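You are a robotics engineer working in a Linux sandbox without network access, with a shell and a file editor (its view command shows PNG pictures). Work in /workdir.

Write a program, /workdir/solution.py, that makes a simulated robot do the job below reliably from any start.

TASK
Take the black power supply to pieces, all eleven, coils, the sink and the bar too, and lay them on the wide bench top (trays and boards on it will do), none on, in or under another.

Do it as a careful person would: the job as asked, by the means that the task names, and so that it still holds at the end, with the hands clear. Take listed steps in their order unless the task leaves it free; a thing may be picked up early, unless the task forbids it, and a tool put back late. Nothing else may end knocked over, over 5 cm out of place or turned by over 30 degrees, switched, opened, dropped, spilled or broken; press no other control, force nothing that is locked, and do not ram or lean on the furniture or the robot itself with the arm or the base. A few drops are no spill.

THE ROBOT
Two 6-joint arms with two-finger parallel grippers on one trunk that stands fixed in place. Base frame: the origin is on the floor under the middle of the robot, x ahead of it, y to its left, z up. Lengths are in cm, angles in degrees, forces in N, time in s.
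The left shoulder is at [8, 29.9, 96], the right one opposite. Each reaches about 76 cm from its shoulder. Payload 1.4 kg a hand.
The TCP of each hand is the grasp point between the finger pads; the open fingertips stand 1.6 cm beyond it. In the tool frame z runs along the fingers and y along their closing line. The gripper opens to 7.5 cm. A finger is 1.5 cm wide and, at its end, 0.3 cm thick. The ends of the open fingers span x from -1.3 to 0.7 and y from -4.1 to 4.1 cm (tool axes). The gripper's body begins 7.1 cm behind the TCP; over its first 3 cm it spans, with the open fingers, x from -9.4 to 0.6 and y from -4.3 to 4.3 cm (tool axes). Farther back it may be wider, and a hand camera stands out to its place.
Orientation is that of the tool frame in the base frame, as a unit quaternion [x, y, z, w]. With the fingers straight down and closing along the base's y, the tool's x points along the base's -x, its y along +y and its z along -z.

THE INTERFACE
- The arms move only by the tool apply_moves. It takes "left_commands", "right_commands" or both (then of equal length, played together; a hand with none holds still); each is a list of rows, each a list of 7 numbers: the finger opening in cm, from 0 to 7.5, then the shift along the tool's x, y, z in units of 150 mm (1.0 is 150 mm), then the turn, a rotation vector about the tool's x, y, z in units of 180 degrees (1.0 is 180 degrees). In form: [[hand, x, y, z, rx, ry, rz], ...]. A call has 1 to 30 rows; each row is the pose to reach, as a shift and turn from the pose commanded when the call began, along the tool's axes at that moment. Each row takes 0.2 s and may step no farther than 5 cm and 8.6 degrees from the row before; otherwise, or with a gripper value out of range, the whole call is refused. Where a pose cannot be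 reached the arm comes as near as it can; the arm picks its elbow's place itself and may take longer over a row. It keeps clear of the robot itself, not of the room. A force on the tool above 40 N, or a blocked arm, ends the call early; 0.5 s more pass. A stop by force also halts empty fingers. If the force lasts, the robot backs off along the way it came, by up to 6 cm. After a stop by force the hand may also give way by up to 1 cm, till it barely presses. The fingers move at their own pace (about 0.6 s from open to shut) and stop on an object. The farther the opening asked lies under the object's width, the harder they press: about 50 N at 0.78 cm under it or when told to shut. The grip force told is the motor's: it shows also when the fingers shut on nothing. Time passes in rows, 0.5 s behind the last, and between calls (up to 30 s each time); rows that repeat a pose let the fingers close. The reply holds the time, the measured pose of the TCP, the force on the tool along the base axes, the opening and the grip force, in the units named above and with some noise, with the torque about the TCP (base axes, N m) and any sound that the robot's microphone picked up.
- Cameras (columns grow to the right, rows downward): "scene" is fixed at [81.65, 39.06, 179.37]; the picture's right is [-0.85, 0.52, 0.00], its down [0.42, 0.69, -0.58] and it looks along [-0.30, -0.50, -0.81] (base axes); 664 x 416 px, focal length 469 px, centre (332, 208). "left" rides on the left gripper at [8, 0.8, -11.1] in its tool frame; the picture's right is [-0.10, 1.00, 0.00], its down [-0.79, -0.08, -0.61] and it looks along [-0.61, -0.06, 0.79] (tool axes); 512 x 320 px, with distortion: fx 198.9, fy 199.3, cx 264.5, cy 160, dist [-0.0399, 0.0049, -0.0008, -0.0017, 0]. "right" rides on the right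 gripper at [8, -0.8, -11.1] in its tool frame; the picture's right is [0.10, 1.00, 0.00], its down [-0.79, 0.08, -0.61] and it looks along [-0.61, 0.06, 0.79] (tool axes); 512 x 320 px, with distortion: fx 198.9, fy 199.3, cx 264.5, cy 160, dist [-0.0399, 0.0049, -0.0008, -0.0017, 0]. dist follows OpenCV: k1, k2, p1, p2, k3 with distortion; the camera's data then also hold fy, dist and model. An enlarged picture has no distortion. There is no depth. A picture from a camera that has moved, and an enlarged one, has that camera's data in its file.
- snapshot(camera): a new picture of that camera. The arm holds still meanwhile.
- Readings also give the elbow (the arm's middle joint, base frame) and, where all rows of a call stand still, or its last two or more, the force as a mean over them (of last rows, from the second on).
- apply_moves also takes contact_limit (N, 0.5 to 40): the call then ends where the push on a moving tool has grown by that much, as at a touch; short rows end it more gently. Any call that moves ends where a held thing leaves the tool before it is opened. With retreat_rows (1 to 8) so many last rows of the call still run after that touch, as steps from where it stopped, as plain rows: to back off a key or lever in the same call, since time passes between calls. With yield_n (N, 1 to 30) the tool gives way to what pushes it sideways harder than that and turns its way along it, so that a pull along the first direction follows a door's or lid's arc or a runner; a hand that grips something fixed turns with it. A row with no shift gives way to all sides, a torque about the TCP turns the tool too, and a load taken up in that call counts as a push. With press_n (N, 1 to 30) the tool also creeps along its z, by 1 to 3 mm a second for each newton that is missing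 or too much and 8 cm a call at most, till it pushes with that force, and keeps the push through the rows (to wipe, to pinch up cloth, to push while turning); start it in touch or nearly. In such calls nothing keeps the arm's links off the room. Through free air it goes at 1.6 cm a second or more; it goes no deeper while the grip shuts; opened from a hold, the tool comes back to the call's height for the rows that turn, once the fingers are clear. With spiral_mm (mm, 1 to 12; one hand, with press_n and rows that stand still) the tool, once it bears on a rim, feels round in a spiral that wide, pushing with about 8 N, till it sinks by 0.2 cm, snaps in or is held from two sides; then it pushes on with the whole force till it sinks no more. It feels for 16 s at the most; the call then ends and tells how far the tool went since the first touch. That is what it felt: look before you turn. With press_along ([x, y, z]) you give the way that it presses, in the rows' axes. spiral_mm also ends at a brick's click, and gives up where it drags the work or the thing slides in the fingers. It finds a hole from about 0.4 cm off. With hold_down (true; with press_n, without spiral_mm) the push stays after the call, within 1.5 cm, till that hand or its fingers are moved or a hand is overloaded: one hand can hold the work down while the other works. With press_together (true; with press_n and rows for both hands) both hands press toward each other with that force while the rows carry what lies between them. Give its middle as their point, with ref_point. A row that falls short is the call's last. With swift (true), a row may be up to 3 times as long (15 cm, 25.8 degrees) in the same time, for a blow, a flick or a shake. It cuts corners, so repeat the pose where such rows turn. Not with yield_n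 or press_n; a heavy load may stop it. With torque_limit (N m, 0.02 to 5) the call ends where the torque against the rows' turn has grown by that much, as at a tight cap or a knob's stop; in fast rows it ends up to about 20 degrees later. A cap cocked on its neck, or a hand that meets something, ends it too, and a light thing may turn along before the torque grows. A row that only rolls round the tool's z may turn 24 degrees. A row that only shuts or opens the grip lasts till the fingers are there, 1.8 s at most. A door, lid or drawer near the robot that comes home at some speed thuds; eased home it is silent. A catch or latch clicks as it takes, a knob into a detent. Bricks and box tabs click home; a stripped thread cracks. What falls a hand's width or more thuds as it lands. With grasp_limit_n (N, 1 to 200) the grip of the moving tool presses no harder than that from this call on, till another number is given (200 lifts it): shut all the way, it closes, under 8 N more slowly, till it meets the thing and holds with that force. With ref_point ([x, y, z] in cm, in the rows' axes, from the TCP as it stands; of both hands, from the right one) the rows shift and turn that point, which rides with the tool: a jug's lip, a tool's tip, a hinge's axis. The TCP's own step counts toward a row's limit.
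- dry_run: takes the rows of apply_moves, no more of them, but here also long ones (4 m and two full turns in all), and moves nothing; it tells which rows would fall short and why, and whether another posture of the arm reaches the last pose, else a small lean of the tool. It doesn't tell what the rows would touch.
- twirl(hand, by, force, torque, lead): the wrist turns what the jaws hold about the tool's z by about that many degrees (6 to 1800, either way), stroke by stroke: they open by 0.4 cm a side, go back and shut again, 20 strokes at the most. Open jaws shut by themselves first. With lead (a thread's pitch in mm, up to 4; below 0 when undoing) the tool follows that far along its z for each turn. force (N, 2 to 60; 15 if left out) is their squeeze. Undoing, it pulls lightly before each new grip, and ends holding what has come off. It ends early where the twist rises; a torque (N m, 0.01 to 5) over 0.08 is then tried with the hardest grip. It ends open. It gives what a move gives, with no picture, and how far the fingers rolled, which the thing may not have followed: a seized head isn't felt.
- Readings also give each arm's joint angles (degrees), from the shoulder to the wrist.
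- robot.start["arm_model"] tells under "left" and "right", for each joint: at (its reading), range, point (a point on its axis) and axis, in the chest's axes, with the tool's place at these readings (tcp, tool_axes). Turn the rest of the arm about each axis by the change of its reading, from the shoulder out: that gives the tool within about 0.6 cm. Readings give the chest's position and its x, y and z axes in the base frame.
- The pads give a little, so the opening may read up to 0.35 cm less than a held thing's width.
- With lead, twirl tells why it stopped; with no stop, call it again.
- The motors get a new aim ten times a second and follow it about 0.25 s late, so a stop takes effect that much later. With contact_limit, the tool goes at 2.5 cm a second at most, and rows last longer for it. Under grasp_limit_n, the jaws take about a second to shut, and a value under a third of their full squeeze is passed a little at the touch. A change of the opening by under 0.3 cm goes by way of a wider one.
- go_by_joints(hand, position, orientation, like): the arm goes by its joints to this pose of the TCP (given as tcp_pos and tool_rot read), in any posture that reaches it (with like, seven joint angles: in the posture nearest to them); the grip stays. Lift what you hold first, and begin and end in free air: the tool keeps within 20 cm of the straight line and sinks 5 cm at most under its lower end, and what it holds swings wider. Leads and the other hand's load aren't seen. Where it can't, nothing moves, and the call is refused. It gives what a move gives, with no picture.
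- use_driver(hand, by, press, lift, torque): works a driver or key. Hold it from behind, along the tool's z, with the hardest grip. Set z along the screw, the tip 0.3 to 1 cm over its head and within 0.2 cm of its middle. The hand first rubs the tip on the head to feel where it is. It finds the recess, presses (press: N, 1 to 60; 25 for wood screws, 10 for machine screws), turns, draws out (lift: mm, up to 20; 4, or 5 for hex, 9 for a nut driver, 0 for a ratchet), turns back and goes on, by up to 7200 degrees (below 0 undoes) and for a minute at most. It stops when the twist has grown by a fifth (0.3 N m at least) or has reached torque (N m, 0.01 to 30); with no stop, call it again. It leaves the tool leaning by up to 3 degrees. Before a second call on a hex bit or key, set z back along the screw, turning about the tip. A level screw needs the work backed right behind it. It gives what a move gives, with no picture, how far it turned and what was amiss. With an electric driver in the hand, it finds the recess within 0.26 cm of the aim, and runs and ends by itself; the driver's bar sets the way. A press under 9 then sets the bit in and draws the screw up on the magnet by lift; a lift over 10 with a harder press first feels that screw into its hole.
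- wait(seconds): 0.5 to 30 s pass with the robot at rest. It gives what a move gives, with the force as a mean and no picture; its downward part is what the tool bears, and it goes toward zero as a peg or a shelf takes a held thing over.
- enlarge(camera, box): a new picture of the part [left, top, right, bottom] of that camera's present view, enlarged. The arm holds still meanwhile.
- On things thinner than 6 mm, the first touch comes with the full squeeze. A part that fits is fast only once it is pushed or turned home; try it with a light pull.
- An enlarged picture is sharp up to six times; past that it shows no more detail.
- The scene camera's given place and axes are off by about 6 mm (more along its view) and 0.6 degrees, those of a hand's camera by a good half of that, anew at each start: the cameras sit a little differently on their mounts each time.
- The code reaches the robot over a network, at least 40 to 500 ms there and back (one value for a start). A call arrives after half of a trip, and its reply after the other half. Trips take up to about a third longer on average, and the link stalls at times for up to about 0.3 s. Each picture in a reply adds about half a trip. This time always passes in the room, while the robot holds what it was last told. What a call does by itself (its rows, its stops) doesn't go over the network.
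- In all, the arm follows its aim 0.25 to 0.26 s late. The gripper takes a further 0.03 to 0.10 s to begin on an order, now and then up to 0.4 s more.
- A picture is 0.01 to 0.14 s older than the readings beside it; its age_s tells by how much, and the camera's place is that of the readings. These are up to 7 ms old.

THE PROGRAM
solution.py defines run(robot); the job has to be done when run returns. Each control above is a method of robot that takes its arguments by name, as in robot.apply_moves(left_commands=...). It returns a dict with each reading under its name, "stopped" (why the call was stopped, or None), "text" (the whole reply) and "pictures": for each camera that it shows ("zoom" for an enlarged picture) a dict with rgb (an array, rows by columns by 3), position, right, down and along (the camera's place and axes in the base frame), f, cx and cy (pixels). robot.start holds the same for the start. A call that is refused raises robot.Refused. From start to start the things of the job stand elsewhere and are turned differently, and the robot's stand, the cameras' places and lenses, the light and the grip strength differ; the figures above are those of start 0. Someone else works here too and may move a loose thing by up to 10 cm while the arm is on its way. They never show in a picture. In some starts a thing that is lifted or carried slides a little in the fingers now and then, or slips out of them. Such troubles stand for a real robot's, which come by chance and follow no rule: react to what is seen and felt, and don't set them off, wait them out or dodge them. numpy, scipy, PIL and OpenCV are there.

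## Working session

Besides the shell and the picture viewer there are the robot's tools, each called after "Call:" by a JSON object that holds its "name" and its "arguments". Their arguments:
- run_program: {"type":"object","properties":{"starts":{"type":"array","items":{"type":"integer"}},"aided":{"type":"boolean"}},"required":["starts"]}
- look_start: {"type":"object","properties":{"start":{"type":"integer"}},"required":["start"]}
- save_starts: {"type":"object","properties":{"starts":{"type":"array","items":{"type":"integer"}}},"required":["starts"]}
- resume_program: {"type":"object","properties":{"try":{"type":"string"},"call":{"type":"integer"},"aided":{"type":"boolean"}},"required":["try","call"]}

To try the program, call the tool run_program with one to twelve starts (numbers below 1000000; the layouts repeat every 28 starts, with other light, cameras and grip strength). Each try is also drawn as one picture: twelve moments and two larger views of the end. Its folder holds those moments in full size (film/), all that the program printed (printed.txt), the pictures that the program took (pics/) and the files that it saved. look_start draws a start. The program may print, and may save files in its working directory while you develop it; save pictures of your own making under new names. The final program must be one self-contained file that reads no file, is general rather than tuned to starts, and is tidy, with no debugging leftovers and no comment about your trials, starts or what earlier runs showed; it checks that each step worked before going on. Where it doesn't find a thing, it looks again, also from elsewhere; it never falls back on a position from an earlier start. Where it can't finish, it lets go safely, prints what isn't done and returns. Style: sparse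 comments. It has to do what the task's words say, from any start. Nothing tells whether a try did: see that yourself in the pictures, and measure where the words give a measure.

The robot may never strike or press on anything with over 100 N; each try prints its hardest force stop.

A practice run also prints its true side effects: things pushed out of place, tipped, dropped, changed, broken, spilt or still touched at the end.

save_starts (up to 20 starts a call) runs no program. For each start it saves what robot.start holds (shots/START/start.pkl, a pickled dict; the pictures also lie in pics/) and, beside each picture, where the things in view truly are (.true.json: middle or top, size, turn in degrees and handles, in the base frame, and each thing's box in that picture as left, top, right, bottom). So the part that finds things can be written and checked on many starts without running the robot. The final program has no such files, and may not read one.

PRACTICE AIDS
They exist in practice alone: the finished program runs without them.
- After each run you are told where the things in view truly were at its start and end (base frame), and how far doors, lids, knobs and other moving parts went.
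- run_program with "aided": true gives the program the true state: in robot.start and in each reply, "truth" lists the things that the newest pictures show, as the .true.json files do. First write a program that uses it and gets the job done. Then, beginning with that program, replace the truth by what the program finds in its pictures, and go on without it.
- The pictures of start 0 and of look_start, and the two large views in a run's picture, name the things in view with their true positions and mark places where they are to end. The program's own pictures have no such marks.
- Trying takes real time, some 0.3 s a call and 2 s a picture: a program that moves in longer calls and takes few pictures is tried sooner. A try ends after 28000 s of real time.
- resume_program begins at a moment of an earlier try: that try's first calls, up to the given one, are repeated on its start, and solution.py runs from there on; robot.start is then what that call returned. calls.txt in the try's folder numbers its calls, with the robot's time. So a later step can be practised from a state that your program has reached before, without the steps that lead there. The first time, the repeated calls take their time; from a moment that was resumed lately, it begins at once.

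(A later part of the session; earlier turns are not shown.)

```bash
cd /workdir && cat src/d_job.py | head -620
```

```text
STEPS = ["far screw", "near screw", "hood", "fan", "bar", "sink", "coils", "second coil", "core", "board"]
# The finger pads' place in the supply's frame, the hand's turn against it, its leans, its opening, the piece's width.
GRIPS = {
    "fan": ((-3.1, -5.5, 6.3), 0, (15, 20), 4.2, 2.4),
    "bar": ((4.3, -3.6, 6.2), 90, (20, 24), 5.2, 3.8),
    "sink": ((4.2, 2.0, 4.8), 90, (20, 24, 28, 32, 36), 2.5, 1.15),
    "coils": ((4.3, -3.5, 3.8), 90, (20, 24), 6.0, 4.7),
    "core": ((4.3, -3.6, 3.8), 90, (20, 24), 5.2, 3.7),
    "board": ((0, 2.0, 3.1), 90, (22, 26, 30), 4.8, 3.3),
}
# Ways up that clear the tabs of the chassis.
WAYS_OUT = {"coils": [(0, 0.2, 4.3), (0, 0.7, 5.3)], "board": [(0, -1, 4.5)]}
# Where the right hand holds the supply down, from which way, and how hard.
ON_BOARD = ((5.8, 2, 1.0), 177, 15)
ON_FLOOR = ((4.3, -3.25, 0.2), 152, 22)
TAB = (0, 0, 10.0)
WALL = (2.5, -6.9, 7.7)
CARRY_Z = BENCH_Z + 10.8
SCREW_HOLDS = 850
FOUND = 0.45


def carried_points(p, R, load, width):
    """Points of the load and of the lower part of the hand, from the TCP."""
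    axes, size = box_axes(load)
    body = load[0] + lattice(*[(0, s, 2 if abs(a[2]) > 0.7 else 7) for a, s in zip(axes, size)]) @ axes
    tool = np.vstack([hand_points(w, 1.5) for w in (width / 2, width + 1.6)]) @ R.T
    return body - p, np.unique(tool[tool[:, 2] < 11], axis=0)


class Job:
    def __init__(self, robot):
        self.belief = Filter()
        self.left, self.right = (Arm(robot, name, self.belief) for name in ("left", "right"))
        self.left.other, self.right.other = self.right, self.left
        self.bench = Bench()
        self.turned = dict.fromkeys(SCREWS, 0)
        self.work_pose = self.gap = self.holding = None
        self.loose, self.missing = set(), []
        self.astray = {}

    @property
    def todo(self):
        return [name for name in STEPS if name not in self.bench.laid and name not in self.missing]

    @property
    def seated(self):
        names = [name for name in self.todo if name not in self.astray]
        return [name for name in names if name != "second coil" or "coils" in names]

    @property
    def closed(self):
        return "hood" in self.todo

    def world(self, points):
        R, t = self.belief.supply
        return np.asarray(points, float) @ R.T + t

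    def grip_pose(self, point, turn, lean, roll=0, part=PAD):
        R = hand(self.belief.x[44] + turn, lean, roll)
        return self.world(point) - R @ part, R

    def known(self):
        return [self.world(corners(HOOD if self.closed else SHELL)), *self.bench.laid.values()]

    def seat(self, name):
        return self.world(BODIES[name].hull + BODIES[name].seat)

    def solids(self):
        parts = [part for name in self.seated for part in BODIES[name].parts_in(self.seat(name))]
        return [*(self.world(corners(b)) for b in CHASSIS), *parts, *self.bench.laid.values()]

    # Looking

    def measure_hand(self, arm):
        for x, y in ((38, 40), (42, 33), (34, 46), (42, 48), (32, 36)):
            arm.travel([x, y * arm.sign, 93], hand(0, 4), 7.5)
            tip = measure_tips(arm, arm.enlarge([160, 80, 384, 220]))
            if tip is not None:
                arm.tip_seen = tip
                return
        raise Trouble("the fingertips cannot be made out")

    def sight(self, arm, reach=4, turn=8):
        """Finds the supply in a new picture and corrects the filter; False where it isn't seen."""
        belief = self.belief
        pic = arm.photo(self.world(corners(SHELL)), 6 + 5 * reach).pic
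        cam, image = belief.predict(arm, pic)[0], brightness(pic)
        turns = np.arange(-turn, turn + 1, 4 if turn < 20 else 6)
        spread = np.diag([1.5, 1.5, 1.5, 4, 4, 4]) ** 2
        if self.closed:
            score, matched = match_hood(cam, image, reach, turns, 0.15 if reach < 8 else 0.3)
            model, tries = HOOD_EDGES, [fit_hood(c, image, spread) for c in (matched, cam)]
        else:
            shape = open_supply([name for name in PIECES if name in self.seated])
            score, matched = match_shape(cam, shape, reach, turns, 0.4 if reach < 8 else 0.7)
            model = shape.edges(matched.c)
            tries = [fit_edges(c, image, model, spread, (10, 6, 3, 2, 2)) for c in (matched, cam)]
        seen, fits, info = max(tries, key=lambda fit: fit[1].sum())
        noise = np.linalg.inv(info + 1e-3 * np.eye(6))
        share = fits.sum() / max(seen.inside(seen.project(model[0])).sum(), 150)
        note('sight', arm.name[0], 'score %.2f share %.2f surprise %.1f' % (score, share, belief.surprise(arm, seen, noise)), seen.c - belief.predict(arm, pic)[0].c); keep(arm, pic, 'sight', seen=(seen.R, seen.c), todo=list(self.todo))  # DEV
        if share < 0.3 or score < 0.28 and share < 0.6:
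            return False
        if belief.surprise(arm, seen, noise) > 25:
            belief.loosen_supply(8, 30)
            if belief.surprise(arm, seen, noise) > 60:
                return False
        belief.update(arm, seen, noise)
        return True

    def find_supply(self, arm):
        guess = self.belief.x[42:].copy()
        for x, y in ((0, 0), (0, 15), (0, -15), (10, 0), (-10, 0)):
            self.belief.x[42:44] = guess[:2] + [x, y]
            self.belief.loosen_supply(10, 40)
            arm.travel(*arm.viewpoint(self.world(6 * UP), 38), 7.5)
            if self.sight(arm, 24 if self.closed else 15, 180 if self.closed else 48):
                return
        self.belief.x[42:] = guess
        raise Trouble("the supply is not to be seen")

    def look(self, arm, swing=0):
        for _ in range(2):
            arm.travel(*arm.viewpoint(self.world(5 * UP), 27, swing), 7.5)
            if self.sight(arm):
                return
            self.find_supply(arm)
        raise Trouble("the supply cannot be made out")

    def survey(self, arm, y, x=None, swing=0):
        x = self.bench.edge + 15 if x is None else max(x, 32)
        arm.travel(*arm.viewpoint(np.array([x, y, BENCH_Z]), 43, swing), 7.5)
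        pic = arm.enlarge([0, 0, 512, 320])
        self.bench.add_view(Camera(pic, *arm.camera_pose(pic)), self.known())
        keep(arm, pic, 'survey', known=self.known(), bare=self.bench.bare.copy())  # DEV

    def prepare(self):
        for arm in (self.right, self.left):
            self.measure_hand(arm)
        self.belief.x[42:] = 46, 10, -90
        self.find_supply(self.left)
        for swing in (-40, 0, 40):
            self.look(self.left, swing)
        x, y = self.belief.x[42:44]
        for back, swing in ((4, 0), (10, 50), (18, -50), (26, 50)):
            if self.bench.edge is None:
                self.survey(self.left, y + 18, x - back, swing)
        if self.bench.edge is None:
            raise Trouble("the bench's edge is not to be seen")
        x = max(self.bench.edge + 10.3, 42)
        y = max(30 - np.sqrt(max(50.3 ** 2 - (x - 6) ** 2, 200)), 2)
        self.survey(self.left, y - 5, x)
        clutter = self.bench.distance(self.bench.seen & ~self.bench.bare & (self.bench.cells[..., 0] > x - 6))
        spots = np.array([(x, y + k) for k in (0, 3, -3, 6, 9, 12)])
        room = self.bench.at(clutter, spots)
        spot = spots[np.argmax(room >= min(8, room.max()))]
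        self.work_pose = np.r_[spot, max(self.left.bearing(spot) - 80, -100)]
        cells = self.bench.cells[self.bench.bare & (self.bench.cells[..., 0] > self.bench.edge + 3.5)]
        area = np.sum((cells[:, 1] > spot[1] + 10) & (norm(cells[:, :2] - [6, 30]) < 56)) * Bench.STEP ** 2
        self.gap = np.interp(area, (450, 750), (1.8, 2.8))
        note('area', area, self.gap)  # DEV
        note('edge', self.bench.edge, 'work', self.work_pose, room)  # DEV

    # Handling

    def park(self, arm):
        arm.travel([28, 38 * arm.sign, 100], hand(0, 5))

    def hover(self, arm, grip, opening):
        """Brings the hand over a grip on the supply, and looks once more from there."""
        p, R = self.grip_pose(*grip)
        p = p + (FREE_AIR - lowest(p, R)) * UP
        arm.travel(p, arm.leaned(p, R), opening)
        before = self.grip_pose(*grip)[0]
        if not self.sight(arm, 3) or norm(self.grip_pose(*grip)[0] - before) > 2:
            raise Trouble("the supply has moved")
        return self.grip_pose(*grip)

    def descend(self, arm, p, R, up=UP):
        arm.move([(p + 3 * up, R)], step=2)
        arm.settle(p + 3 * up, R)
        arm.approach(p, R, step=1, hold=1, contact_limit=15)
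        if norm(arm.pose()[0] - p) > 1.1 or arm.settle(p, R) > 0.5:
            note('short by', self.belief.supply[0].T @ (arm.pose()[0] - p), to_rv(arm.pose()[1] @ R.T), arm.get('ft_force'), arm.get('joint angles'), arm.other.get('joint angles')); keep(arm, arm.enlarge([0, 0, 512, 320]), 'short')  # DEV
            raise Trouble("something is in the hand's way")

    def close_on(self, arm, width, slack=0.45):
        arm.grip(0)
        if abs(arm.width - width) > slack:
            raise Trouble("the grip missed")

    def check_hold(self, arm, width, stop):
        if arm.width < max(width - 0.5, 0.1) or "left the tool" in (stop or ""):
            raise Trouble("it slipped")

    def let_go(self, arm):
        arm.grip(arm.width + 1.6)
        arm.load = None
        arm.rise()

    def choose_grip(self, arms, tip, turns, leans, ways):
        """The most upright grip that can be taken along every way (a turn and a shift)."""
        best = (-np.inf,)
        for rank, arm in enumerate(arms):
            for turn in turns:
                for lean in leans:
                    p, R = self.grip_pose(tip, turn, lean)
                    margin = arm.margin(np.array([p + by for _, by in ways]), np.array([rz(a) @ R for a, _ in ways]))
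                    merit = min(margin.min(), 12) - lean / 20 - 4 * rank
                    if margin.min() > 0 and merit > best[0]:
                        best = merit, arm, (tip, turn, lean)
        if len(best) == 1:
            raise Trouble("the supply is out of reach")
        return best[1:]

    def arrange(self):
        """Slides the supply to where both arms can work on it."""
        for _ in range(4):
            self.look(self.left)
            miss = self.work_pose - self.belief.x[42:]
            miss[2] = wrap(miss[2])
            if norm(miss[:2]) < 2.2 and abs(miss[2]) < 7:
                return
            tip = TAB if self.closed else WALL
            lever = self.world(tip) - self.world(np.zeros(3))
            ways = [(t * miss[2], np.r_[t * miss[:2], 0] + rz(t * miss[2]) @ lever - lever)
                    for t in np.linspace(0, 1, 6)]
            above = [(a, by + 3.5 * UP) for a, by in (ways[0], ways[-1])]
            arm, grip = self.choose_grip([self.left, self.right], tip, range(0, 360, 90 if self.closed else 180),
                                         range(0 if self.closed else 20, 61, 10), ways + above)
            note('slide', arm.name, grip, miss)  # DEV
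            if arm is self.right:
                self.park(self.left)
                self.look(arm)
            width = 3.15 if grip[1] % 180 else 0.25
            p, R = self.hover(arm, grip, width + 2)
            self.descend(arm, p, R)
            self.close_on(arm, width)
            relief = (8 if self.closed else 2) * UP
            way = [braced(p + by, rz(a) @ R, arm.sign, relief) for a, by in ways]
            arm.move([(*way[0], 0.6), *way[1:], (p + ways[-1][1], rz(miss[2]) @ R, 0.6)], step=1.2, turn=5, hold=2)
            there, turned = arm.pose()
            angle = to_rv(turned @ R.T)[2]
            self.belief.x[42:] += np.r_[(there - p + lever - rz(angle) @ lever)[:2], angle]
            self.belief.loosen_supply(2, 6)
            self.let_go(arm)
            if arm is self.right:
                self.park(arm)
        raise Trouble("the supply will not slide")

    def hold_down(self, where):
        if self.holding == where:
            return
        self.release()
        self.arrange()
        self.park(self.left)
        arm, (tip, turn, force) = self.right, where
        self.look(arm, 25)
        turn = max((turn, turn - 7, turn - 14), key=lambda a: min(arm.margin(*self.grip_pose(tip, a, 55, 90, TIP)), 8))
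        p, R = self.grip_pose(tip, turn, 55, 90, TIP)
        back = rz(self.belief.x[44] + turn) @ [-5, 0, 3]
        arm.travel(p + back + (FREE_AIR - lowest(p + back, R)) * UP, R, 0)
        arm.move([(p + back, R)], step=2)
        self.holding = "near"
        if not self.sight(arm, 3) or norm(self.grip_pose(tip, turn, 55, 90, TIP)[0] - p) > 2:
            raise Trouble("the supply has moved")
        p, R = self.grip_pose(tip, turn, 55, 90, TIP)
        arm.move([(p + 1.4 * UP, R)], step=1.5)
        arm.settle(p + 1.4 * UP, R, 0.15, 3)
        arm.shift(-1.7 * UP, step=0.5, hold=1)
        touch = arm.pose()[0]
        pressed = braced(touch - 0.5 * UP, R, arm.sign, -force * UP)
        stop = arm.move([braced(touch - 0.5 * UP, R, arm.sign, -7 * UP), pressed], step=0.7, hold=2)
        note('held', self.belief.supply[0].T @ (touch - p), self.belief.supply[0].T @ (arm.pose()[0] - p), arm.get('ft_force'))  # DEV
        if stop or norm(arm.pose()[0] - p) > 1.3:
            raise Trouble("the supply is not held down")
        self.holding = where

    def release(self):
        if self.holding:
            arm, self.holding = self.right, None
            p, R = arm.pose()
            back = -6 * R[:, 2] * [1, 1, 0] + 3 * UP
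            arm.move([(p + 1.2 * UP, R, 1.0), (p + back, R)], step=1.5)
            self.park(arm)

    def rank_spots(self, arm, p, R, load, width, known, gap, near=False):
        """Turns and places that would set the load (its corners, gripped at p, R) on bare bench, the best first."""
        room, heights = self.bench.room(known), self.bench.heights(self.known())
        body, tool = carried_points(p, R, load, width)
        spots = self.bench.cells[::2, ::2][room[::2, ::2] > 1]
        spots = spots[norm(spots[:, :2] - [6, 30 * arm.sign]) < 68]
        if self.holding or "board" in self.todo[1:]:
            spots = spots[(spots[:, 1] - self.work_pose[1]) * arm.sign > (6 if arm is self.left else 30)]
        options = []
        for turn, tilt in lattice((-150, 150, 31), (0, 12, 2 if gap < 2.3 else 1)):
            T = rz(turn) @ from_rv(-tilt * R[:, 1])
            outline = body @ T.T
            gaps = self.bench.at(room, spots[:, None] + outline).min(1)
            at, gaps = spots[gaps > 1.2] - outline[:, 2].min() * UP, gaps[gaps > 1.2]
            points = at[:, None] + tool @ T.T
            clear = (points[..., 2] > np.maximum(self.bench.at(heights, points), BENCH_Z)).all(1)
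            at, gaps = at[clear], gaps[clear]
            if len(at):
                margins = arm.margin(at + 2 * UP, np.tile(T @ R, (len(at), 1, 1)))
                aside = norm((at[:, None] + outline)[..., :2] - [self.bench.edge, self.work_pose[1]])
                packing = -aside.max(1) if near else np.minimum(aside.min(1), 50)
                twist = np.abs(turn - arm.bearing(at) + arm.bearing(p))
< truncated lines 312-344 >
..."board")
            for T, spot in spots[:600:6]:
                way = self.carry_way(arm, points, spot, T @ S)
                if min(arm.margin(*pose) for pose in way) > 0 and (
                        not pair or self.plan_parting(upright(spot + (box - p) @ T.T), 0.4)):
                    return way, spot, T @ S
        raise Trouble("there is no room on the bench")

    def lift(self, arm, p, R, load, way, step=0.9):
        """Takes the load along these shifts and on up, above the supply's walls."""
        width, top = arm.width, p + way[-1] * [1, 1, 0] + (CARRY_Z - load[:, 2].min()) * UP
        way = [(p + by, R) for by in way if arm.aim()[0][2] < p[2] + by[2] < top[2]]
        self.check_hold(arm, width, arm.move(way + [(top, arm.leaned(top, R))], step=step))

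    def lay(self, arm, p, R, load):
        """Carries what was gripped at p, R to a free spot and sets it down; gives its box there."""
        name, width = arm.load, arm.width
        for attempt in range(3):
            height = arm.aim()[0][2]
            way, spot, S = self.choose_spot(arm, p, R, load)
            note('lay', name, spot, 'turn', to_rv(S @ R.T))  # DEV
            sag = np.clip(arm.lag(), 0, 3) * UP
            way = [(q + sag, T) for q, T in way + [(spot + 2.5 * UP, S)]]
            self.check_hold(arm, width, arm.move(way, step=2.5))
            self.check_hold(arm, width, arm.approach(spot - 0.3 * UP, S, step=0.6, hold=1))
            there, S = arm.pose()
            box = there + (load - p) @ R @ S.T
            note('down', there - spot, arm.get('ft_force'), arm.width)  # DEV
            if there[2] - spot[2] < 2.2 + attempt:
                self.astray.pop(name, None)
                self.bench.laid[name] = upright(box)
                self.let_go(arm)
                return
            self.bench.laid[f"in the way of the {name} {attempt}"] = box
            top = there + (height - there[2]) * UP
            arm.move([(there + 3 * UP, S), (top, arm.leaned(top, S))], step=1.5)
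        raise Trouble("it cannot be set down")

    def register(self, arm, name, box, solids, reach):
        """How well the piece shows about this box from where the hand is, and the shift that fits best."""
        view = View(arm.photo(box, 35), BODIES[name], solids, self.bench)
        shifts = lattice((-reach, reach, 21), (-reach, reach, 21), (0, 0, 1))
        scores = view.score(np.tile(box_axes(box)[0].T, (len(shifts), 1, 1)), box.mean(0) + shifts)
        best = np.argmax(scores - 0.1 * norm(shifts))
        note('register', name, '%.2f' % scores[best], shifts[best]); keep(arm, view.cam.pic, 'register', boxes=BODIES[name].parts_in(box + shifts[best]))  # DEV
        return scores[best], shifts[best]

    def confirm(self, arm, name):
        """Checks that the piece lies where it was put; if not, it counts as astray."""
        box = self.bench.laid[name]
        arm.travel(*arm.viewpoint(box.mean(0), 22 + BODIES[name].size.max()), 7.5)
        del self.bench.laid[name]
        self.astray[name] = box.mean(0)
        score, shift = self.register(arm, name, box, self.solids(), 1.5)
        if score > FOUND:
            self.bench.laid[name] = box + shift / 2
            del self.astray[name]

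    # The steps

    def plan_strokes(self, axis):
        """The lean and the yaws that turn a screw farthest at one stroke."""
        plans = []
        for lean in (15, 25, 35):
            yaws = self.left.bearing(axis) + np.arange(-120, 121, 5)
            R = hand(yaws, lean)
            fine = self.left.margin(axis + 0.5 * UP - R[..., 2], R) > 7
            runs = np.cumsum(~fine)
            yaws = yaws[fine & (runs == runs[24])]
            if len(yaws) > 10:
                plans.append((np.ptp(yaws) - lean, lean, yaws[0], yaws[-1]))
        if not plans:
            raise Trouble("the screw is out of reach")
        return max(plans)[1:]

    def unscrew(self, name):
        arm, head = self.left, np.r_[SCREWS[name], 9.45]
        self.arrange()
        self.survey(arm, self.work_pose[1] + 28)
        lean, first, last = self.plan_strokes(self.world(head))
        middle = (first + last) / 2
        note('strokes', lean, first, last)  # DEV
        self.descend(arm, *self.hover(arm, (head, middle - self.belief.x[44], lean), 3.2))

        def poses(a, b):
            axis = self.world(head) + min(self.turned[name], 1200) / 360 * 0.08 * UP
            return [(axis - R[:, 2], R) for R in hand(np.linspace(a, b, int(abs(b - a) / 20) + 2)[1:], lean)]

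        arm.move(poses(middle, first), turn=25, swift=True)
        give = 0.05
        while self.turned[name] < 2400:
            arm.settle(*poses(first, first)[0], 0.15)
            self.close_on(arm, 1.2, 0.35)
            if arm.move(poses(first, last), turn=25, swift=True):
                raise Trouble("the screw jams")
            self.turned[name] += last - first
            if self.turned[name] > SCREW_HOLDS:
                (p, R), aim = arm.pose(), arm.aim()
                arm.shift(1.1 * UP, step=0.5)
                rise = arm.pose()[0][2] - p[2]
                note('rise', self.turned[name], rise)  # DEV
                if rise > give + 0.27:
                    arm.shift(0.9 * UP, step=0.5)
                    note('rise more', arm.pose()[0][2] - p[2] - rise)  # DEV
                    if arm.pose()[0][2] - p[2] > rise + 0.4:
                        break
                give = min(give, rise)
                arm.move([aim], step=0.5)
            arm.grip(3.2)
            arm.move(poses(last, first), turn=25, swift=True)
        else:
            raise Trouble("the screw does not come out")
        arm.load, load = name, self.world(head * [1, 1, 0] + corners((-0.9, 0.9, -0.9, 0.9, 8.1, 10.3)))
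        self.lift(arm, p, R, load - 1.5 * UP, [2.5 * UP])
        self.lay(arm, p, R, load)
        self.confirm(arm, name)

    def lift_hood(self):
        self.park(self.left)
        for swing in (-25, 25, 0):
            self.look(self.right, swing)
        for y in (-22, -42):
            self.survey(self.right, y)
        arm, grip = self.choose_grip([self.right, self.left], TAB, (0, 90, 180, 270), range(10, 71, 5),
                                     [(0, k * UP) for k in (0, 5, 11.5)])
        note('hood', arm.name, grip)  # DEV
        if arm is self.left:
            self.park(self.right)
        self.look(arm)
        width = 3.15 if grip[1] % 180 else 0.25
        p, R = self.hover(arm, grip, width + 2.4)
        self.descend(arm, p, R)
        self.close_on(arm, width, 0.2 + width / 10)
        arm.load, load, (p, R) = "hood", self.seat("hood"), arm.pose()
        self.belief.loosen_supply(0.5, 2)
        for height in (2, 4.5, 7.5, 10, 10.4):
            stop = arm.approach(p + height * UP, R, step=0.7, hold=1)
            note('hood up', arm.pose()[0] - p, to_rv(arm.pose()[1] @ R.T), arm.get('ft_force'), arm.width)  # DEV
            self.check_hold(arm, width, stop)
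        if arm.pose()[0][2] < p[2] + 9:
            raise Trouble("the hood does not come off")
        self.lay(arm, p, R, load)
        self.confirm(arm, "hood")
        self.park(arm)

    def pull(self, arm, name):
        start, slack, width = arm.pose(), arm.lag(), arm.width
        for rise in (2.8, 1.2, 1.2, 1.2, 1.2, 1.2):
            stop = arm.shift(rise * UP, step=0.3, hold=1)
            note('pull', arm.lag() - slack, arm.pose()[0][2] - start[0][2], arm.get('ft_force'), arm.width)  # DEV
            risen = arm.pose()[0][2] > start[0][2] + 1.2
            if "pop" in arm.reply["text"] or risen and arm.lag() - slack < 1.2 and arm.width > width - 0.5:
                self.loose.add(name)
            if name in self.loose:
                arm.load = name
            if stop and "right hand" in stop:
                self.holding = "near"
            self.check_hold(arm, width, stop)
            if risen and name in self.loose:
                return
        arm.move([start], step=0.5)
        raise Trouble("it does not come loose")

    def take_out(self, name):
        arm, (tip, turn, leans, opening, width) = self.left, GRIPS[name]
        self.hold_down(ON_FLOOR if name == "board" else ON_BOARD)
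        self.survey(arm, self.work_pose[1] + 28)
        self.look(arm, 20)
        _, grip = self.choose_grip([arm], tip, [turn], leans, [(0, 0 * UP), (0, 3 * UP)])
        p, R = self.hover(arm, grip, opening)
        self.descend(arm, p, R)
        self.close_on(arm, width)
        p, R = arm.pose()
        load = self.world(corners(bounds(PIECES[name])))
        self.pull(arm, name)
        self.belief.loosen_supply(0.3, 1)
        if name == "board":
            self.release()
        self.lift(arm, p, R, load, WAYS_OUT.get(name, [(0, 0, 0)]) @ self.belief.supply[0].T)
        self.lay(arm, p, R, load)
        if name != "coils":
            self.confirm(arm, name)

    def locate(self, arm, box, shape, reach, turns, step=0.2):
        """Where the shape, expected in the box, is seen from where the hand is."""
        cam = arm.photo(box, 10 + 8 * reach)
        axes, middle = box_axes(box)[0], np.r_[box.mean(0)[:2], box[:, 2].min()]
        R = rz(np.degrees(np.arctan2(axes[0, 1], axes[0, 0])))
        score, seen = match_shape(cam.into(R, middle), shape, reach, turns, step)
        R = cam.R.T @ seen.R
        found = (corners(bounds(shape.boxes)) - seen.c) @ R.T + cam.c
        note('locate %.2f' % score, found.mean(0) - box.mean(0), to_rv(R)[2]); keep(arm, cam.pic, 'locate', seen=(seen.R, seen.c), shape=shape.__dict__)  # DEV
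        return score, found

    def plan_pick(self, arm, hull, parts, obstacles, spare=0.05):
        """The best grip on a loose thing: its merit, the hand's pose, the way out and the width; or None."""
        obstacles = [box for box in obstacles if box_distance(hull.mean(0), [box]) < 18]
        clutter = self.bench.heights([box * [1, 1, 0] for box in self.known() + [hull]])
        leans, grips = np.arange(0, 61, 10), []
        for box, k in itertools.product([hull] + parts * (len(parts) > 1), range(3)):
            axes, size = box_axes(box)
            if size[k] > 6.9 or abs(axes[k, 2]) > 0.82:
                continue
            up = (UP - axes[k] * axes[k, 2]) / np.sqrt(1 - axes[k, 2] ** 2)
            outer = np.min(size / 2 / (np.abs(axes @ up) + 1e-6))
            shut, wide = (hand_points(w, 0.8) for w in (max(size[k] - 0.3, 0), min(size[k] + 1.4, 7.5)))
            path = np.vstack([np.outer((0, 0.8, 1.6, 2.4), up), 3 * up + np.outer((0, 1, 2), UP)])[:, None]
            for side, depth, aside in lattice((-1, 1, 2), (0.1, 1.5, 3), (-0.35, 0.35, 3)):
                ahead = np.cross(up, side * axes[k])
                pad = box.mean(0) + (outer - depth) * up + aside * ahead
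                if depth > outer + 0.2 or box_distance(pad + np.outer((-0.5, 0.5), axes[k] * size[k]), parts).max() > 0.2:
                    continue
                Rs = np.c_[ahead, side * axes[k], -up] @ rot(1, -leans)
                ps = pad - Rs @ PAD
                margins = np.minimum(arm.margin(ps, Rs), arm.margin(ps + 3 * up, Rs))
                for i in np.nonzero(margins > 5 * spare)[0][:4]:
                    points = ps[i] + wide @ Rs[i].T + path
                    room = min(clearance(points, obstacles + parts), clearance(ps[i] + shut @ Rs[i].T + path, obstacles))
                    if room > spare and (points[..., 2] > self.bench.at(clutter, points)).all():
                        merit = (10 * min(room, 0.6) + 0.2 * min(margins[i], 12) + depth - abs(leans[i] - 15) / 30
                                 - norm((pad - hull.mean(0))[:2]) - 2 * abs(axes[k, 2]))
                        grips.append((merit, ps[i], Rs[i], up, size[k]))
        return max(grips, key=lambda grip: grip[0], default=None)

    def plan_parting(self, pair, spare=0.05):
        """The best grip on one coil of the pair, that coil's box and the other's; or None."""
        half = (pair[2] - pair[0]) / 2
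        halves = [pair - np.outer([0, 0, 1, 1] * 2, half), pair + np.outer([1, 1, 0, 0] * 2, half)]
        others = [box for name, box in self.bench.laid.items() if name != "coils"] + self.known()[:1]
        plans = [(self.plan_pick(self.left, a, [a], others + [b], spare), a, b) for a, b in (halves, halves[::-1])]
        return max((plan for plan in plans if plan[0]), key=lambda plan: plan[0][0], default=None)

    def part_coils(self):
        arm, pair = self.left, self.bench.laid["coils"]
        shape = Shape(np.array(PIECES["coils"]) - [4.3, 4.3, -3.6, -3.6, 1.4, 1.4],
                      [e for x in (-1.25, 1.25) for e in outline(x - 0.62, x + 0.62, -1.15, 1.15, 3.7)])
        for _ in range(4):
            score, pair = self.locate(arm, pair, shape, 2, range(-12, 13, 4))
            if score < 0.3:
                raise Trouble("the coils are not where they were put")
            plan = self.plan_parting(pair)
            if plan is None:
                raise Trouble("the coils cannot be got at")
            (_, p, R, _, width), taken, left = plan
            if norm(arm.pose()[0] - p - 4 * UP) < 2.5 and abs(to_rv(R @ arm.pose()[1].T)[2]) < 20:
                break
            top = p + (FREE_AIR - lowest(p, R)) * UP
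            arm.travel(top, arm.leaned(top, R), width + 1.4)
            arm.move([(p + 4 * UP, arm.leaned(p + 4 * UP, R))])
        self.descend(arm, p, R)
        self.close_on(arm, width)
        arm.load, self.bench.laid["coils"], (p, R) = "second coil", left, arm.pose()
        self.lift(arm, p, R, taken + 1.5 * UP, [3 * UP], 1.2)
        self.lay(arm, p, R, taken)
        self.confirm(arm, "second coil")
        self.confirm(arm, "coils")

    # Pieces that went astray

    def seek(self, arm, name, centre, reach, others):
        """Looks at the place from three sides: how sure it is that the piece is there, and its box."""
        body, cams = BODIES[name], []
        half = reach + body.size.max() / 3
        for swing, tilt in ((-65, 33), (0, 10), (50, 28)):
            arm.travel(*arm.viewpoint(centre, 21 + half, swing * arm.sign, tilt), 7.5)
            if name != "hood" and box_distance(centre, self.known()[:1]) < 6:
                self.sight(arm)
            cams.append(arm.photo(centre + corners((-half, half, -half, half, -2, 3))))
        score, box = search_hood(cams, centre) if name == "hood" else (0, None)
        if score < FOUND:
            score, box = search(cams, body, self.solids() + others, self.bench, centre, reach)
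        note('seek', name, arm.name, centre, reach, '%.2f' % score, box.mean(0), box_axes(box)[0][:, 2]); [keep(arm, c.pic, 'seek', boxes=body.parts_in(box), args=(name, c.R, c.c, self.solids() + others, centre, reach)) for c in cams]  # DEV
        return score, box

    def find(self, arm, name, others):
        """Seeks the piece from where it was last known back to the supply, then all round; its box or None."""
        last = np.r_[self.astray[name][:2], BENCH_Z + 3]
```

```bash
cd /workdir && sed -n 305,350p src/d_job.py; echo ......; sed -n 615,760p src/d_job.py
```

```text
            clear = (points[..., 2] > np.maximum(self.bench.at(heights, points), BENCH_Z)).all(1)
            at, gaps = at[clear], gaps[clear]
            if len(at):
                margins = arm.margin(at + 2 * UP, np.tile(T @ R, (len(at), 1, 1)))
                aside = norm((at[:, None] + outline)[..., :2] - [self.bench.edge, self.work_pose[1]])
                packing = -aside.max(1) if near else np.minimum(aside.min(1), 50)
                twist = np.abs(turn - arm.bearing(at) + arm.bearing(p))
                merit = (3 * np.minimum(gaps, gap) + 0.25 * packing + 0.05 * np.minimum(margins, 12)
                         - twist / 120 - tilt / 50)
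                options += [(m, T, spot) for m, spot in zip(merit[margins > 2], at[margins > 2])]
        return [o[1:] for o in sorted(options, key=lambda o: -o[0])]

    def kept_free(self):
        """A place for the board, the last and the largest piece from inside."""
        if "board" in self.todo[1:]:
            tip, turn, leans, _, width = GRIPS["board"]
            (p, R), load = self.grip_pose(tip, turn, leans[0]), self.seat("board")
            for T, spot in self.rank_spots(self.left, p, R, load, width, self.known(), 2.4, True)[:1]:
                return [spot + (load - p) @ T.T]
        return []

    def carry_way(self, arm, points, spot, S):
        """Poses from where the hand is to above the spot, as low as the things on the way allow."""
        (start, now), heights = arm.pose(), self.bench.heights(self.known())
        rest, t = to_rv(S @ now.T)[2], np.linspace(0, 1, 25)
        ps, Rs = start + t[:, None] * (spot - start) * [1, 1, 0], rz((t - 1) * rest) @ S
        at = ps[:, None] + points @ tr(Rs)
        floor = np.maximum(self.bench.at(heights, at) + 1.5, BENCH_Z + 3)
        room = np.minimum.accumulate((at[..., 2] - floor).min(1)[::-1])[::-1]
        ps[:, 2] -= np.maximum(np.r_[0, 0, 0, room[:-3]], 0)
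        return [(q, arm.leaned(q, T)) for q, T in zip(ps[3::3], Rs[3::3])]

    def choose_spot(self, arm, p, R, load):
        gap = 4 if arm.load == "hood" else self.gap
        pair = arm.load == "coils" and not self.astray
        kept = self.kept_free() if arm is self.left and arm.load != "board" else []
        for turn, spared in ((levelling(load), kept), (levelling(load), []), (np.eye(3), [])):
            S, box = turn @ R, p + (load - p) @ turn.T
            points = np.vstack(carried_points(p, S, box, arm.width)) @ S
            spots = self.rank_spots(arm, p, S, box, arm.width, self.known() + spared, gap, arm.load == "board")
            for T, spot in spots[:600:6]:
                way = self.carry_way(arm, points, spot, T @ S)
                if min(arm.margin(*pose) for pose in way) > 0 and (
                        not pair or self.plan_parting(upright(spot + (box - p) @ T.T), 0.4)):
                    return way, spot, T @ S
        raise Trouble("there is no room on the bench")
......
        note('seek', name, arm.name, centre, reach, '%.2f' % score, box.mean(0), box_axes(box)[0][:, 2]); [keep(arm, c.pic, 'seek', boxes=body.parts_in(box), args=(name, c.R, c.c, self.solids() + others, centre, reach)) for c in cams]  # DEV
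        return score, box

    def find(self, arm, name, others):
        """Seeks the piece from where it was last known back to the supply, then all round; its box or None."""
        last = np.r_[self.astray[name][:2], BENCH_Z + 3]
        home = self.world(3 * UP)
        line = np.linspace(last, home, int(norm(last - home) / 16 + 1.6))
        for centres in (line, last + 18 * rz(np.arange(0, 360, 60))[..., 0]):
            found = []
            for centre in centres:
                centre[0] = np.clip(centre[0], max(self.bench.edge + 5, 32), self.bench.edge + 28)
                if norm(centre[:2] - [6, 30 * arm.sign]) < 70 and all(score < 1 for score, _ in found):
                    found.append(self.seek(arm, name, centre, 13, others))
            for score, box in sorted(found, key=lambda f: -f[0])[:2]:
                if score > FOUND / 2:
                    score, box = self.seek(arm, name, box.mean(0), 4, others)
                    if score > FOUND:
                        return box
        return None

    def pick_up(self, arm, name, box, others):
        """Takes up the piece in this box and lays it down; False where it cannot be got at."""
        plan = self.plan_pick(arm, box, BODIES[name].parts_in(box), self.solids() + others)
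        if plan is None:
            return False
        _, p, R, up, width = plan
        note('pick', name, arm.name, '%.1f' % plan[0], p, 'up', up, 'along', R[:, 2], 'width', width)  # DEV
        top = p + 3 * up
        top = top + max(max(FREE_AIR, box[:, 2].max() + 2) - lowest(top, R), 0) * UP
        arm.travel(top, arm.leaned(top, R), 7.5)
        if name != "hood":
            _, shift = self.register(arm, name, box, self.solids() + others, 1)
            p, box = p + shift, box + shift
        arm.grip(width + (2.2 if name == "hood" else 1.4))
        self.descend(arm, p, R, up)
        self.close_on(arm, width, min(0.7, 0.15 + width / 3))
        arm.load, (p, R) = name, arm.pose()
        self.lift(arm, p, R, box - (name == "hood") * UP, [2 * up])
        self.bench.laid.update({"the other coil": others[0]} if others else {})
        try:
            self.lay(arm, p, R, box)
        finally:
            self.bench.laid.pop("the other coil", None)
        self.confirm(arm, name)
        return True

    def recover(self):
        """Finds what is astray, and moves a piece of it that does not lie apart on the bench."""
        side = np.mean(list(self.astray.values()), 0)[1] - self.work_pose[1]
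        seeker, boxes = self.left if side > -9 else self.right, {}
        self.park(seeker.other)
        for name in list(self.astray):
            box = self.find(seeker, name, list(boxes.values()))
            if box is None:
                self.missing.append(name)
                del self.astray[name]
            else:
                boxes[name], self.astray[name] = box, box.mean(0)
        seats = [self.seat(name) for name in boxes]
        if all(box_distance(box, seats).max() < 0.7 for box in boxes.values()):
            self.astray.clear()
            return
        for name, box in sorted(boxes.items(), key=lambda item: -item[1][:, 2].max()):
            others = [b for n, b in boxes.items() if n != name and n in self.astray]
            low = box[:, 2].min() < BENCH_Z + 0.8
            if low and self.bench.room(self.known() + others)[self.bench.cover(box)].min() > 0.7:
                self.bench.laid[name] = upright(box)
                del self.astray[name]
                continue
            first = self.right if name == "hood" else seeker
            for arm in (first, first.other):
                if self.plan_pick(arm, box, BODIES[name].parts_in(box), self.solids() + others):
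                    self.park(arm.other)
                    if arm is not seeker:
                        box = self.seek(arm, name, box.mean(0), 4, others)[1]
                    if self.pick_up(arm, name, box, others):
                        return self.park(arm)
            if box[:, 2].min() < BENCH_Z + 0.5 and np.trace(levelling(box)) > 2.985:
                self.bench.laid[name] = upright(box)
                del self.astray[name]
        self.park(seeker)
        if self.astray:
            raise Trouble("it cannot be got at")

    def step(self):
        name = self.todo[0]
        if self.work_pose is None:
            self.prepare()
        elif self.astray:
            self.release()
            self.recover()
        elif name in SCREWS:
            self.unscrew(name)
        elif name == "hood":
            self.lift_hood()
        elif name == "second coil":
            self.part_coils()
        else:
            self.take_out(name)

    def back_off(self):
        """Puts down what a hand still holds, notes what may be astray, and takes both hands clear."""
        name = self.todo[0] if self.todo else None
        if self.turned.get(name, 0) > SCREW_HOLDS:
            self.astray.setdefault(name, self.seat(name).mean(0))
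        if name == "second coil" and not self.left.load and name not in self.astray and "coils" in self.bench.laid:
            self.astray = dict.fromkeys(("coils", name), self.bench.laid.pop("coils").mean(0))
        for arm in (self.left, self.right):
            if arm is self.right and self.holding:
                self.release()
                continue
            if arm.load:
                pair = arm.load == "coils" and not self.astray
                self.astray.update(dict.fromkeys(("coils", "second coil") if pair else [arm.load], arm.pose()[0]))
            if arm.opening == 0 and arm.width > 0.1:
                arm.move([arm.pose()], step=0.6)
                if arm.load:
                    arm.shift(-min(lowest(*arm.pose()) - BENCH_Z, 14) * UP, step=0.5, contact_limit=6)
            arm.load = None
            if arm.opening == 0:
                arm.grip(arm.width + 1.4)
            self.park(arm)


def run(robot):
    job = Job(robot)
    setbacks = 0
    while job.todo and setbacks < 12:
        try:
            job.step()
        except (Trouble, robot.Refused) as trouble:
            setbacks += 1
            print(f"{(job.todo or ['end'])[0]}: {trouble}")
            try:
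                job.back_off()
            except (Trouble, robot.Refused):
                break
    try:
        job.back_off()
    except (Trouble, robot.Refused) as trouble:
        print("The hands could not be taken clear:", trouble)
    left = job.todo + [f"{name} (not found)" for name in job.missing]
    print("Not done: " + ", ".join(left) if left else "Done.")
```

```bash
cd /workdir && cat src/c_bench.py src/c_search.py
```

```text
class Bench:
    """A map of the bench top: where it is bare, and what has been laid on it."""
    X0, Y0, STEP = 10.0, -80.0, 0.5

    def __init__(self):
        x, y = np.meshgrid(self.X0 + self.STEP * np.arange(170), self.Y0 + self.STEP * np.arange(320))
        self.cells = np.dstack([x, y, np.full_like(x, BENCH_Z)])
        self.bare = np.zeros(x.shape, bool)
        self.seen = np.zeros(x.shape, bool)
        self.top = np.zeros(x.shape, bool)
        self.edge = None
        self.laid = {}

    def index(self, points):
        return np.round((points[..., :2] - [self.X0, self.Y0]) / self.STEP).astype(np.int32)

    def at(self, grid, points):
        i = np.clip(self.index(points), 0, np.array(grid.shape[::-1]) - 1)
        return grid[i[..., 1], i[..., 0]]

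    def cover(self, points):
        mask = np.zeros(self.bare.shape, np.uint8)
        return cv2.fillConvexPoly(mask, cv2.convexHull(self.index(points)), 1) > 0

    def distance(self, mask):
        return cv2.distanceTransform((~mask).astype(np.uint8), cv2.DIST_L2, 5) * self.STEP

    def add_view(self, cam, known):
        """Takes in a whole picture of a hand camera, but for its fingers and the known things, the supply first."""
        rgb = cv2.GaussianBlur(cam.pic["rgb"].astype(np.float32), (0, 0), 1.2)
        flat, shown = cam.flatten(rgb, BENCH_Z, self.X0, self.Y0, *self.bare.shape[::-1], self.STEP)
        u = cam.project(self.cells)
        shown &= (u[..., 1] < 118) | (np.abs(u[..., 0] - 266) > 75 + 1.1 * (u[..., 1] - 118))
        shown &= norm(self.cells - cam.c) < 1.65 * (cam.c[2] - BENCH_Z)
        for points in known:
            shown &= self.distance(self.cover(np.vstack([points, cam.hit(cam.project(points), BENCH_Z)]))) > 1.5
        light = flat.mean(2)
        usual = np.median(flat[shown & (light >= np.percentile(light[shown], 85))], 0)
        share = flat / usual
        bare = shown & (share.mean(2) > 0.68) & (np.ptp(share, axis=2) < 0.16 * share.mean(2))
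        bare = (np.where(shown, bare, self.bare) & (self.cells[..., 0] > (self.edge or 0) - 1)).astype(np.uint8)
        count, labels = cv2.connectedComponents(cv2.morphologyEx(bare, cv2.MORPH_OPEN, np.ones((5, 5))))
        beside = (self.distance(self.cover(known[0])) < 10) & (self.cells[..., 0] > known[0][:, 0].mean() - 3)
        bench = np.bincount(labels[self.bare | beside], minlength=count) > 60
        bench[0] = False
        self.bare[shown] = bench[labels[shown]]
        self.seen |= shown
        if not self.bare.any():
            raise Trouble("no bare bench is in sight")
        self.top = self.cover(self.cells[self.bare])
        rows = np.nonzero(self.bare.any(1))[0]
        first = self.bare[rows].argmax(1)
        shows = self.seen[rows, first - 1] & self.seen[rows, first - 3] & (first < self.top[rows].argmax(1) + 3)
        if self.edge is None and shows.sum() > 25:
            self.edge = np.median(self.cells[0, first[shows], 0])

    def clutter(self, supply):
        """Cells that are not known to be bare bench, or that lie beside a laid piece."""
        other = ~self.bare & (self.seen | (self.distance(self.cover(supply)) > 5))
        for box in self.laid.values():
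            other |= self.distance(self.cover(box)) < 1.2
        return other

    def room(self, known):
        """How far each cell lies from other things, and from the rim that is left empty."""
        inner = cv2.erode(self.top.astype(np.uint8), np.ones((27, 9))) > 0
        bare = self.bare | (self.distance(self.cover(known[0])) <= 2)
        taken = ~(bare & inner) | (self.cells[..., 0] > self.edge + 32)
        for points in known:
            taken |= self.cover(points)
        return self.distance(taken)

    def heights(self, known):
        height = np.where(self.top & ~self.bare | (self.cells[..., 0] > self.edge + 32), BENCH_Z + 10, 0)
        for points in known:
            height = np.where(self.distance(self.cover(points)) <= 1.5, 0, height)
        for points in known:
            height = np.maximum(height, self.cover(points) * (points[:, 2].max() + 1))
        return cv2.dilate(height.astype(np.float32), np.ones((5, 5)))


# Colours against the bench's, as logarithms: lightness, red over green, yellow over blue.
BLACK, GREY, BROWN = (-1.35, 0, -0.07), (-0.7, 0, -0.02), (-0.8, 0.08, 0.1)
BEIGE, YELLOW, RUST = (-0.4, 0.05, 0.18), (-0.5, 0.08, 0.72), (-1.0, 0.4, 0.85)
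MUSTARD, BRASS = (-0.7, 0.12, 0.45), [(-0.6, 0.26, 1.0), (-1.5, 0.3, 0.9), (-0.2, 0.12, 0.6)]
SHADE = [(-0.25, 0.01, 0.04), (-0.6, 0.03, 0.09)]
TONE_STEP, TONE_BINS = np.array([0.2, 0.03, 0.05]), (16, 32, 32)


def likeness(tone, colours):
    total = 0
    for colour in colours:
        spread = np.array([0.33, 0.035, 0.05]) + np.abs(colour) * [0, 0.2, 0.1]
        total += np.exp(-0.5 * (((tone - colour) / spread) ** 2).sum(-1)) * (TONE_STEP / spread).prod() / 15.7
    return total / len(colours)


class Body:
    """A piece as coloured boxes, given at its seat in the supply, with points on its faces and edges."""

    def __init__(self, boxes, *colours):
        self.seat = corners(bounds(boxes)).mean(0)
        self.parts = [corners(b) - self.seat for b in boxes]
        self.hull = corners(bounds(boxes)) - self.seat
        self.colours = colours + colours[-1:] * (len(boxes) - len(colours))
        self.size = box_axes(self.hull)[1]
        spacing = np.sqrt(self.size @ np.roll(self.size, 1) / 60)
        skin, rims, unit = [], [], np.eye(3)
        for part, box in enumerate(self.parts):
            size, middle = box_axes(box)[1], box.mean(0)
            n = np.maximum(np.round(size / spacing), 1).astype(int)
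            cells = lattice(*[(-half, half, m) for half, m in zip(size * (n - 1) / n / 2, n)])
            for k, s in itertools.product(range(3), (-1, 1)):
                i, j = (k + 1) % 3, (k + 2) % 3
                for p in middle + np.unique(cells * (1 - unit[k]), axis=0) + s * unit[k] * size / 2:
                    if box_distance(p + 0.03 * s * unit[k], self.parts) > 0:
                        skin.append((p, s * unit[k] * (size / n)[[i, j]].prod(), part))
                for t, a in itertools.product((-1, 1), np.unique(cells[:, k])):
                    p = middle + a * unit[k] + (s * unit[i] + t * unit[j]) * size / 2
                    rims.append((p, unit[k] * size / n, s * unit[i], t * unit[j]))
        self.skin, self.normals, self.part = map(np.array, zip(*skin))
        self.rim, self.along, *self.sides = np.swapaxes(rims, 0, 1)

    def parts_in(self, box):
        return [part @ box_axes(box)[0] + box.mean(0) for part in self.parts]


BODIES = {name: Body([(x - 0.58, x + 0.58, y - 0.58, y + 0.58, 8.5, 10)], BRASS) for name, (x, y) in SCREWS.items()}
BODIES.update({
    "hood": Body([(-7.5, 7.5, -7, 7, 8.3, 8.4), (-7.5, -7.4, -7, 7, 0.3, 8.3), (7.4, 7.5, -7, 7, 0.3, 8.3),
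                  (-1.6, 1.6, -0.12, 0.12, 8.4, 10.6)], [BLACK]),
    "fan": Body(PIECES["fan"], [BLACK]),
    "bar": Body(PIECES["bar"], [BROWN]),
    "sink": Body(PIECES["sink"], [GREY, GREY, BLACK]),
    "coils": Body(PIECES["coils"][:1], [BEIGE, YELLOW, YELLOW, RUST]),
    "second coil": Body(PIECES["coils"][1:], [BEIGE, YELLOW, YELLOW, RUST]),
    "core": Body(PIECES["core"], [BROWN]),
    "board": Body(PIECES["board"] + [(x - 0.8, x + 0.8, y - 0.8, y + 0.8, 1, 4.4) for x, y in CAPS],
                  [MUSTARD], [BLACK, YELLOW], [YELLOW], [BLACK]),
})


class View:
    """A picture weighed pixel by pixel: does it look more like the body than like the known thing it should show?"""

    def __init__(self, cam, body, solids, bench):
        self.cam, self.body, self.edges = cam, body, edge_maps(cam.pic, 1)
        rgb = np.log(cv2.resize(cam.pic["rgb"].astype(np.float32), None, fx=0.5, fy=0.5,
                                interpolation=cv2.INTER_AREA) + 12)
        rays = cam.ray(np.dstack(np.indices(rgb.shape[:2])[::-1]) * 2 + 0.5)
        self.depth = (BENCH_Z - cam.c[2]) / np.minimum(rays[..., 2], -0.01)
        bare, clutter, fingers = -1, -2, -3
        shown = np.where(bench.at(bench.clutter(solids[0]), cam.c + rays * self.depth[..., None]), clutter, bare)
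        for i, box in enumerate(solids):
            axes, size = box_axes(box)
            d, c = rays @ axes.T + 1e-9, axes @ (box.mean(0) - cam.c)
            near, far = (c / d - np.abs(size / 2 / d)).max(2), (c / d + np.abs(size / 2 / d)).min(2)
            hit = (0 < near) & (near < far) & (near < self.depth)
            self.depth[hit], shown[hit] = near[hit], i
        across, down = np.moveaxis(rays @ cam.R[:2].T, 2, 0)
        shown[(down > -0.05) & (np.abs(np.abs(across) - 0.28 - 0.5 * down) < 0.08 + 0.5 * down)] = fingers
        self.depth[shown == fingers] = 0
        white = np.percentile(rgb[shown == bare if np.sum(shown == bare) > 300 else shown > fingers], 65, 0)
        tone = (rgb - white) @ [[1 / 3, 1, 0.5], [1 / 3, -1, 0.5], [1 / 3, 0, -1]]
        bins = np.ravel_multi_index((tone / TONE_STEP + [12, 10, 7]).astype(int).T, TONE_BINS, mode="clip").T
        usual = 0.8 * likeness(tone, SHADE) * (shown == bare)
        for label in np.unique(shown):
            counts = np.bincount(bins[shown == label], minlength=np.prod(TONE_BINS)).reshape(TONE_BINS)
            near = cv2.dilate((shown == label).astype(np.uint8), np.ones((5, 5)))
            usual = np.maximum(usual, near * gaussian_filter(counts / counts.sum(), 1.0).ravel()[bins])
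        odds = [np.log((likeness(tone, colours) + 1e-4) / (usual + 1e-4)) for colours in body.colours]
        self.odds = np.clip(np.array(odds) + 0.7, -1.2, np.where(shown == clutter, 0, 2))

    def lookup(self, points):
        """Rows, columns, whether the points show, and the points in the camera's axes."""
        v = (points - self.cam.c) @ self.cam.R.T
        u = self.cam.f * v[..., :2] / np.maximum(v[..., 2:], 0.5) + self.cam.centre + 0.5
        inside = self.cam.inside(u, 1)
        column, row = np.moveaxis((u * inside[..., None]).astype(np.int32), -1, 0)
        return row, column, inside & (v[..., 2] < self.depth[row // 2, column // 2] + 0.5), v

    def score(self, R, t, edges=True):
        body, eye = self.body, mv(tr(R), self.cam.c - t)
        row, column, shows, _ = self.lookup(body.skin @ tr(R) + t[:, None])
        facing = np.maximum(eye @ body.normals.T - (body.skin * body.normals).sum(1), 0) / norm(eye)[:, None]
        total = (np.where(shows, self.odds[body.part, row // 2, column // 2], -0.3) * facing).sum(1)
        total /= norm(body.normals).sum() / 4
        if edges:
            row, column, shows, v = self.lookup(body.rim @ tr(R) + t[:, None])
            d = body.along @ tr(self.cam.R @ R)
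            d = d[..., :2] - v[..., :2] * d[..., 2:] / v[..., 2:]
            direction = np.round(np.arctan2(d[..., 1], d[..., 0]) / np.pi * 8 + 4).astype(int) % 8
            shows &= np.not_equal(*[eye @ side.T > (body.rim * side).sum(1) for side in body.sides])
            total += ((self.edges[direction, row, column] - 0.15) * shows * norm(d)).sum(1) / norm(body.along).sum() * 2.5
        return total


def search(cams, body, solids, bench, centre, reach):
    """The body's likeliest resting pose near the centre: its score and its box."""
    rng, views = np.random.default_rng(0), [View(cam, body, solids, bench) for cam in cams]
    span = reach + np.ceil(body.size.max() / 2)
    grid = lattice(*[(-span, span, int(4 * span) + 1)] * 2, (0, 20, 41)) + [*centre[:2], BENCH_Z]
    field = box_distance(grid, solids)
    gaps = field.reshape(int(4 * span) + 1, -1, 41).swapaxes(0, 1)

    def score(R, t, edges):
        # t holds the place, then a small shift for the error of each view.
        seen = [view.score(R, t[:, 0] + t[:, k], edges) - 0.4 * norm(t[:, k]) ** 2 for k, view in enumerate(views, 1)]
        points = np.vstack([body.skin, *body.parts]) @ tr(R) + t[:, :1]
        i = np.clip(np.round((points - grid[0]) * 2).astype(int), 0, np.array(gaps.shape) - 1)
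        gap = np.minimum(gaps[i[..., 0], i[..., 1], i[..., 2]], points[..., 2] - BENCH_Z).min(1)
        tilt = np.arccos(np.minimum(np.abs(R[:, 2]).max(1), 1))
        return np.mean(seen, 0) - 0.5 * np.maximum(np.abs(gap) - 0.3, 0) - 0.4 * np.minimum(tilt, 0.25)

    support = np.minimum(field, grid[:, 2] - BENCH_Z)
    places = grid[(support > 0.2) & (support < body.size.max() / 2 + 0.5) & (norm((grid - centre)[:, :2]) < reach)]
    votes = 0
    for view in views:
        row, column, shows, _ = view.lookup(places)
        blur = int(np.median(body.size) * view.cam.f / norm(view.cam.c - centre) / 3) + 1
        votes += np.where(shows, cv2.blur(view.odds.max(0), (blur, blur))[row // 2, column // 2], -0.3)
    chance = np.exp(votes / (0.25 + body.size.max() / 8))
    t = np.zeros((2400, len(views) + 1, 3))
    t[:, 0] = rng.choice(places, len(t), p=chance / chance.sum())
    R = Rotation.random(len(t), rng).as_matrix()
    R[::2] = rz(rng.uniform(0, 360, len(t) // 2)) @ rng.choice(Rotation.create_group("O").as_matrix(), len(t) // 2)
    R[::4] = rz(rng.uniform(0, 360, len(t) // 4))
    for count, rounds, stride in ((2400, 2, 1), (600, 8, 0.7), (200, 24, 0.45), (60, 60, 0.25), (16, 100, 0.1)):
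        fine = count < 600
        best = score(R, t, fine)
        order = np.argsort(-best)[:count]
        R, t, best = R[order], t[order], best[order]
        spread = np.c_[[0.3 + body.size.max() / 8] + [0.5 * fine] * len(views)]
        for _ in range(rounds):
            scale = stride * rng.random((count, 1))
            S = from_rv(rng.normal(0, 30, (count, 3)) * scale) @ R
            s = t + rng.normal(0, 1, t.shape) * scale[..., None] * spread
            new = score(S, s, fine)
            better = new > best
            R[better], t[better], best[better] = S[better], s[better], new[better]
    return best.max(), body.hull @ R[best.argmax()].T + t[best.argmax(), 0]


def search_hood(cams, centre):
    """Finds the hood by its labels, however it is tilted: a score and its box."""
    rng, top, found = np.random.default_rng(0), HOOD_TOP * UP, []
    for cam, tilt in itertools.product(cams, lattice((-28, 28, 3), (-28, 28, 3), (0, 0, 1))):
        image, T = brightness(cam.pic), from_rv(tilt)
        start = cam.into(T, np.r_[centre[:2], BENCH_Z + 3 * tilt.any()] + top - T @ top)
        best = match_hood(start, image, 14, range(0, 360, 10), 0.4)
        for _ in range(120):
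            T = from_rv(rng.normal(0, (5, 5, 2)))
            new = match_hood(best[1].into(T, top - T @ top + rng.normal(0, 0.8) * UP), image, 1.5, [0], 0.2)
            best = max(best, new, key=lambda match: match[0])
        seen, fits, _ = fit_hood(best[1], image, np.diag([4, 4, 4, 10, 10, 10]) ** 2)
        found.append((fits.mean(), (corners(HOOD) - seen.c) @ seen.R.T @ cam.R + cam.c))
    return max(found, key=lambda f: f[0])
```

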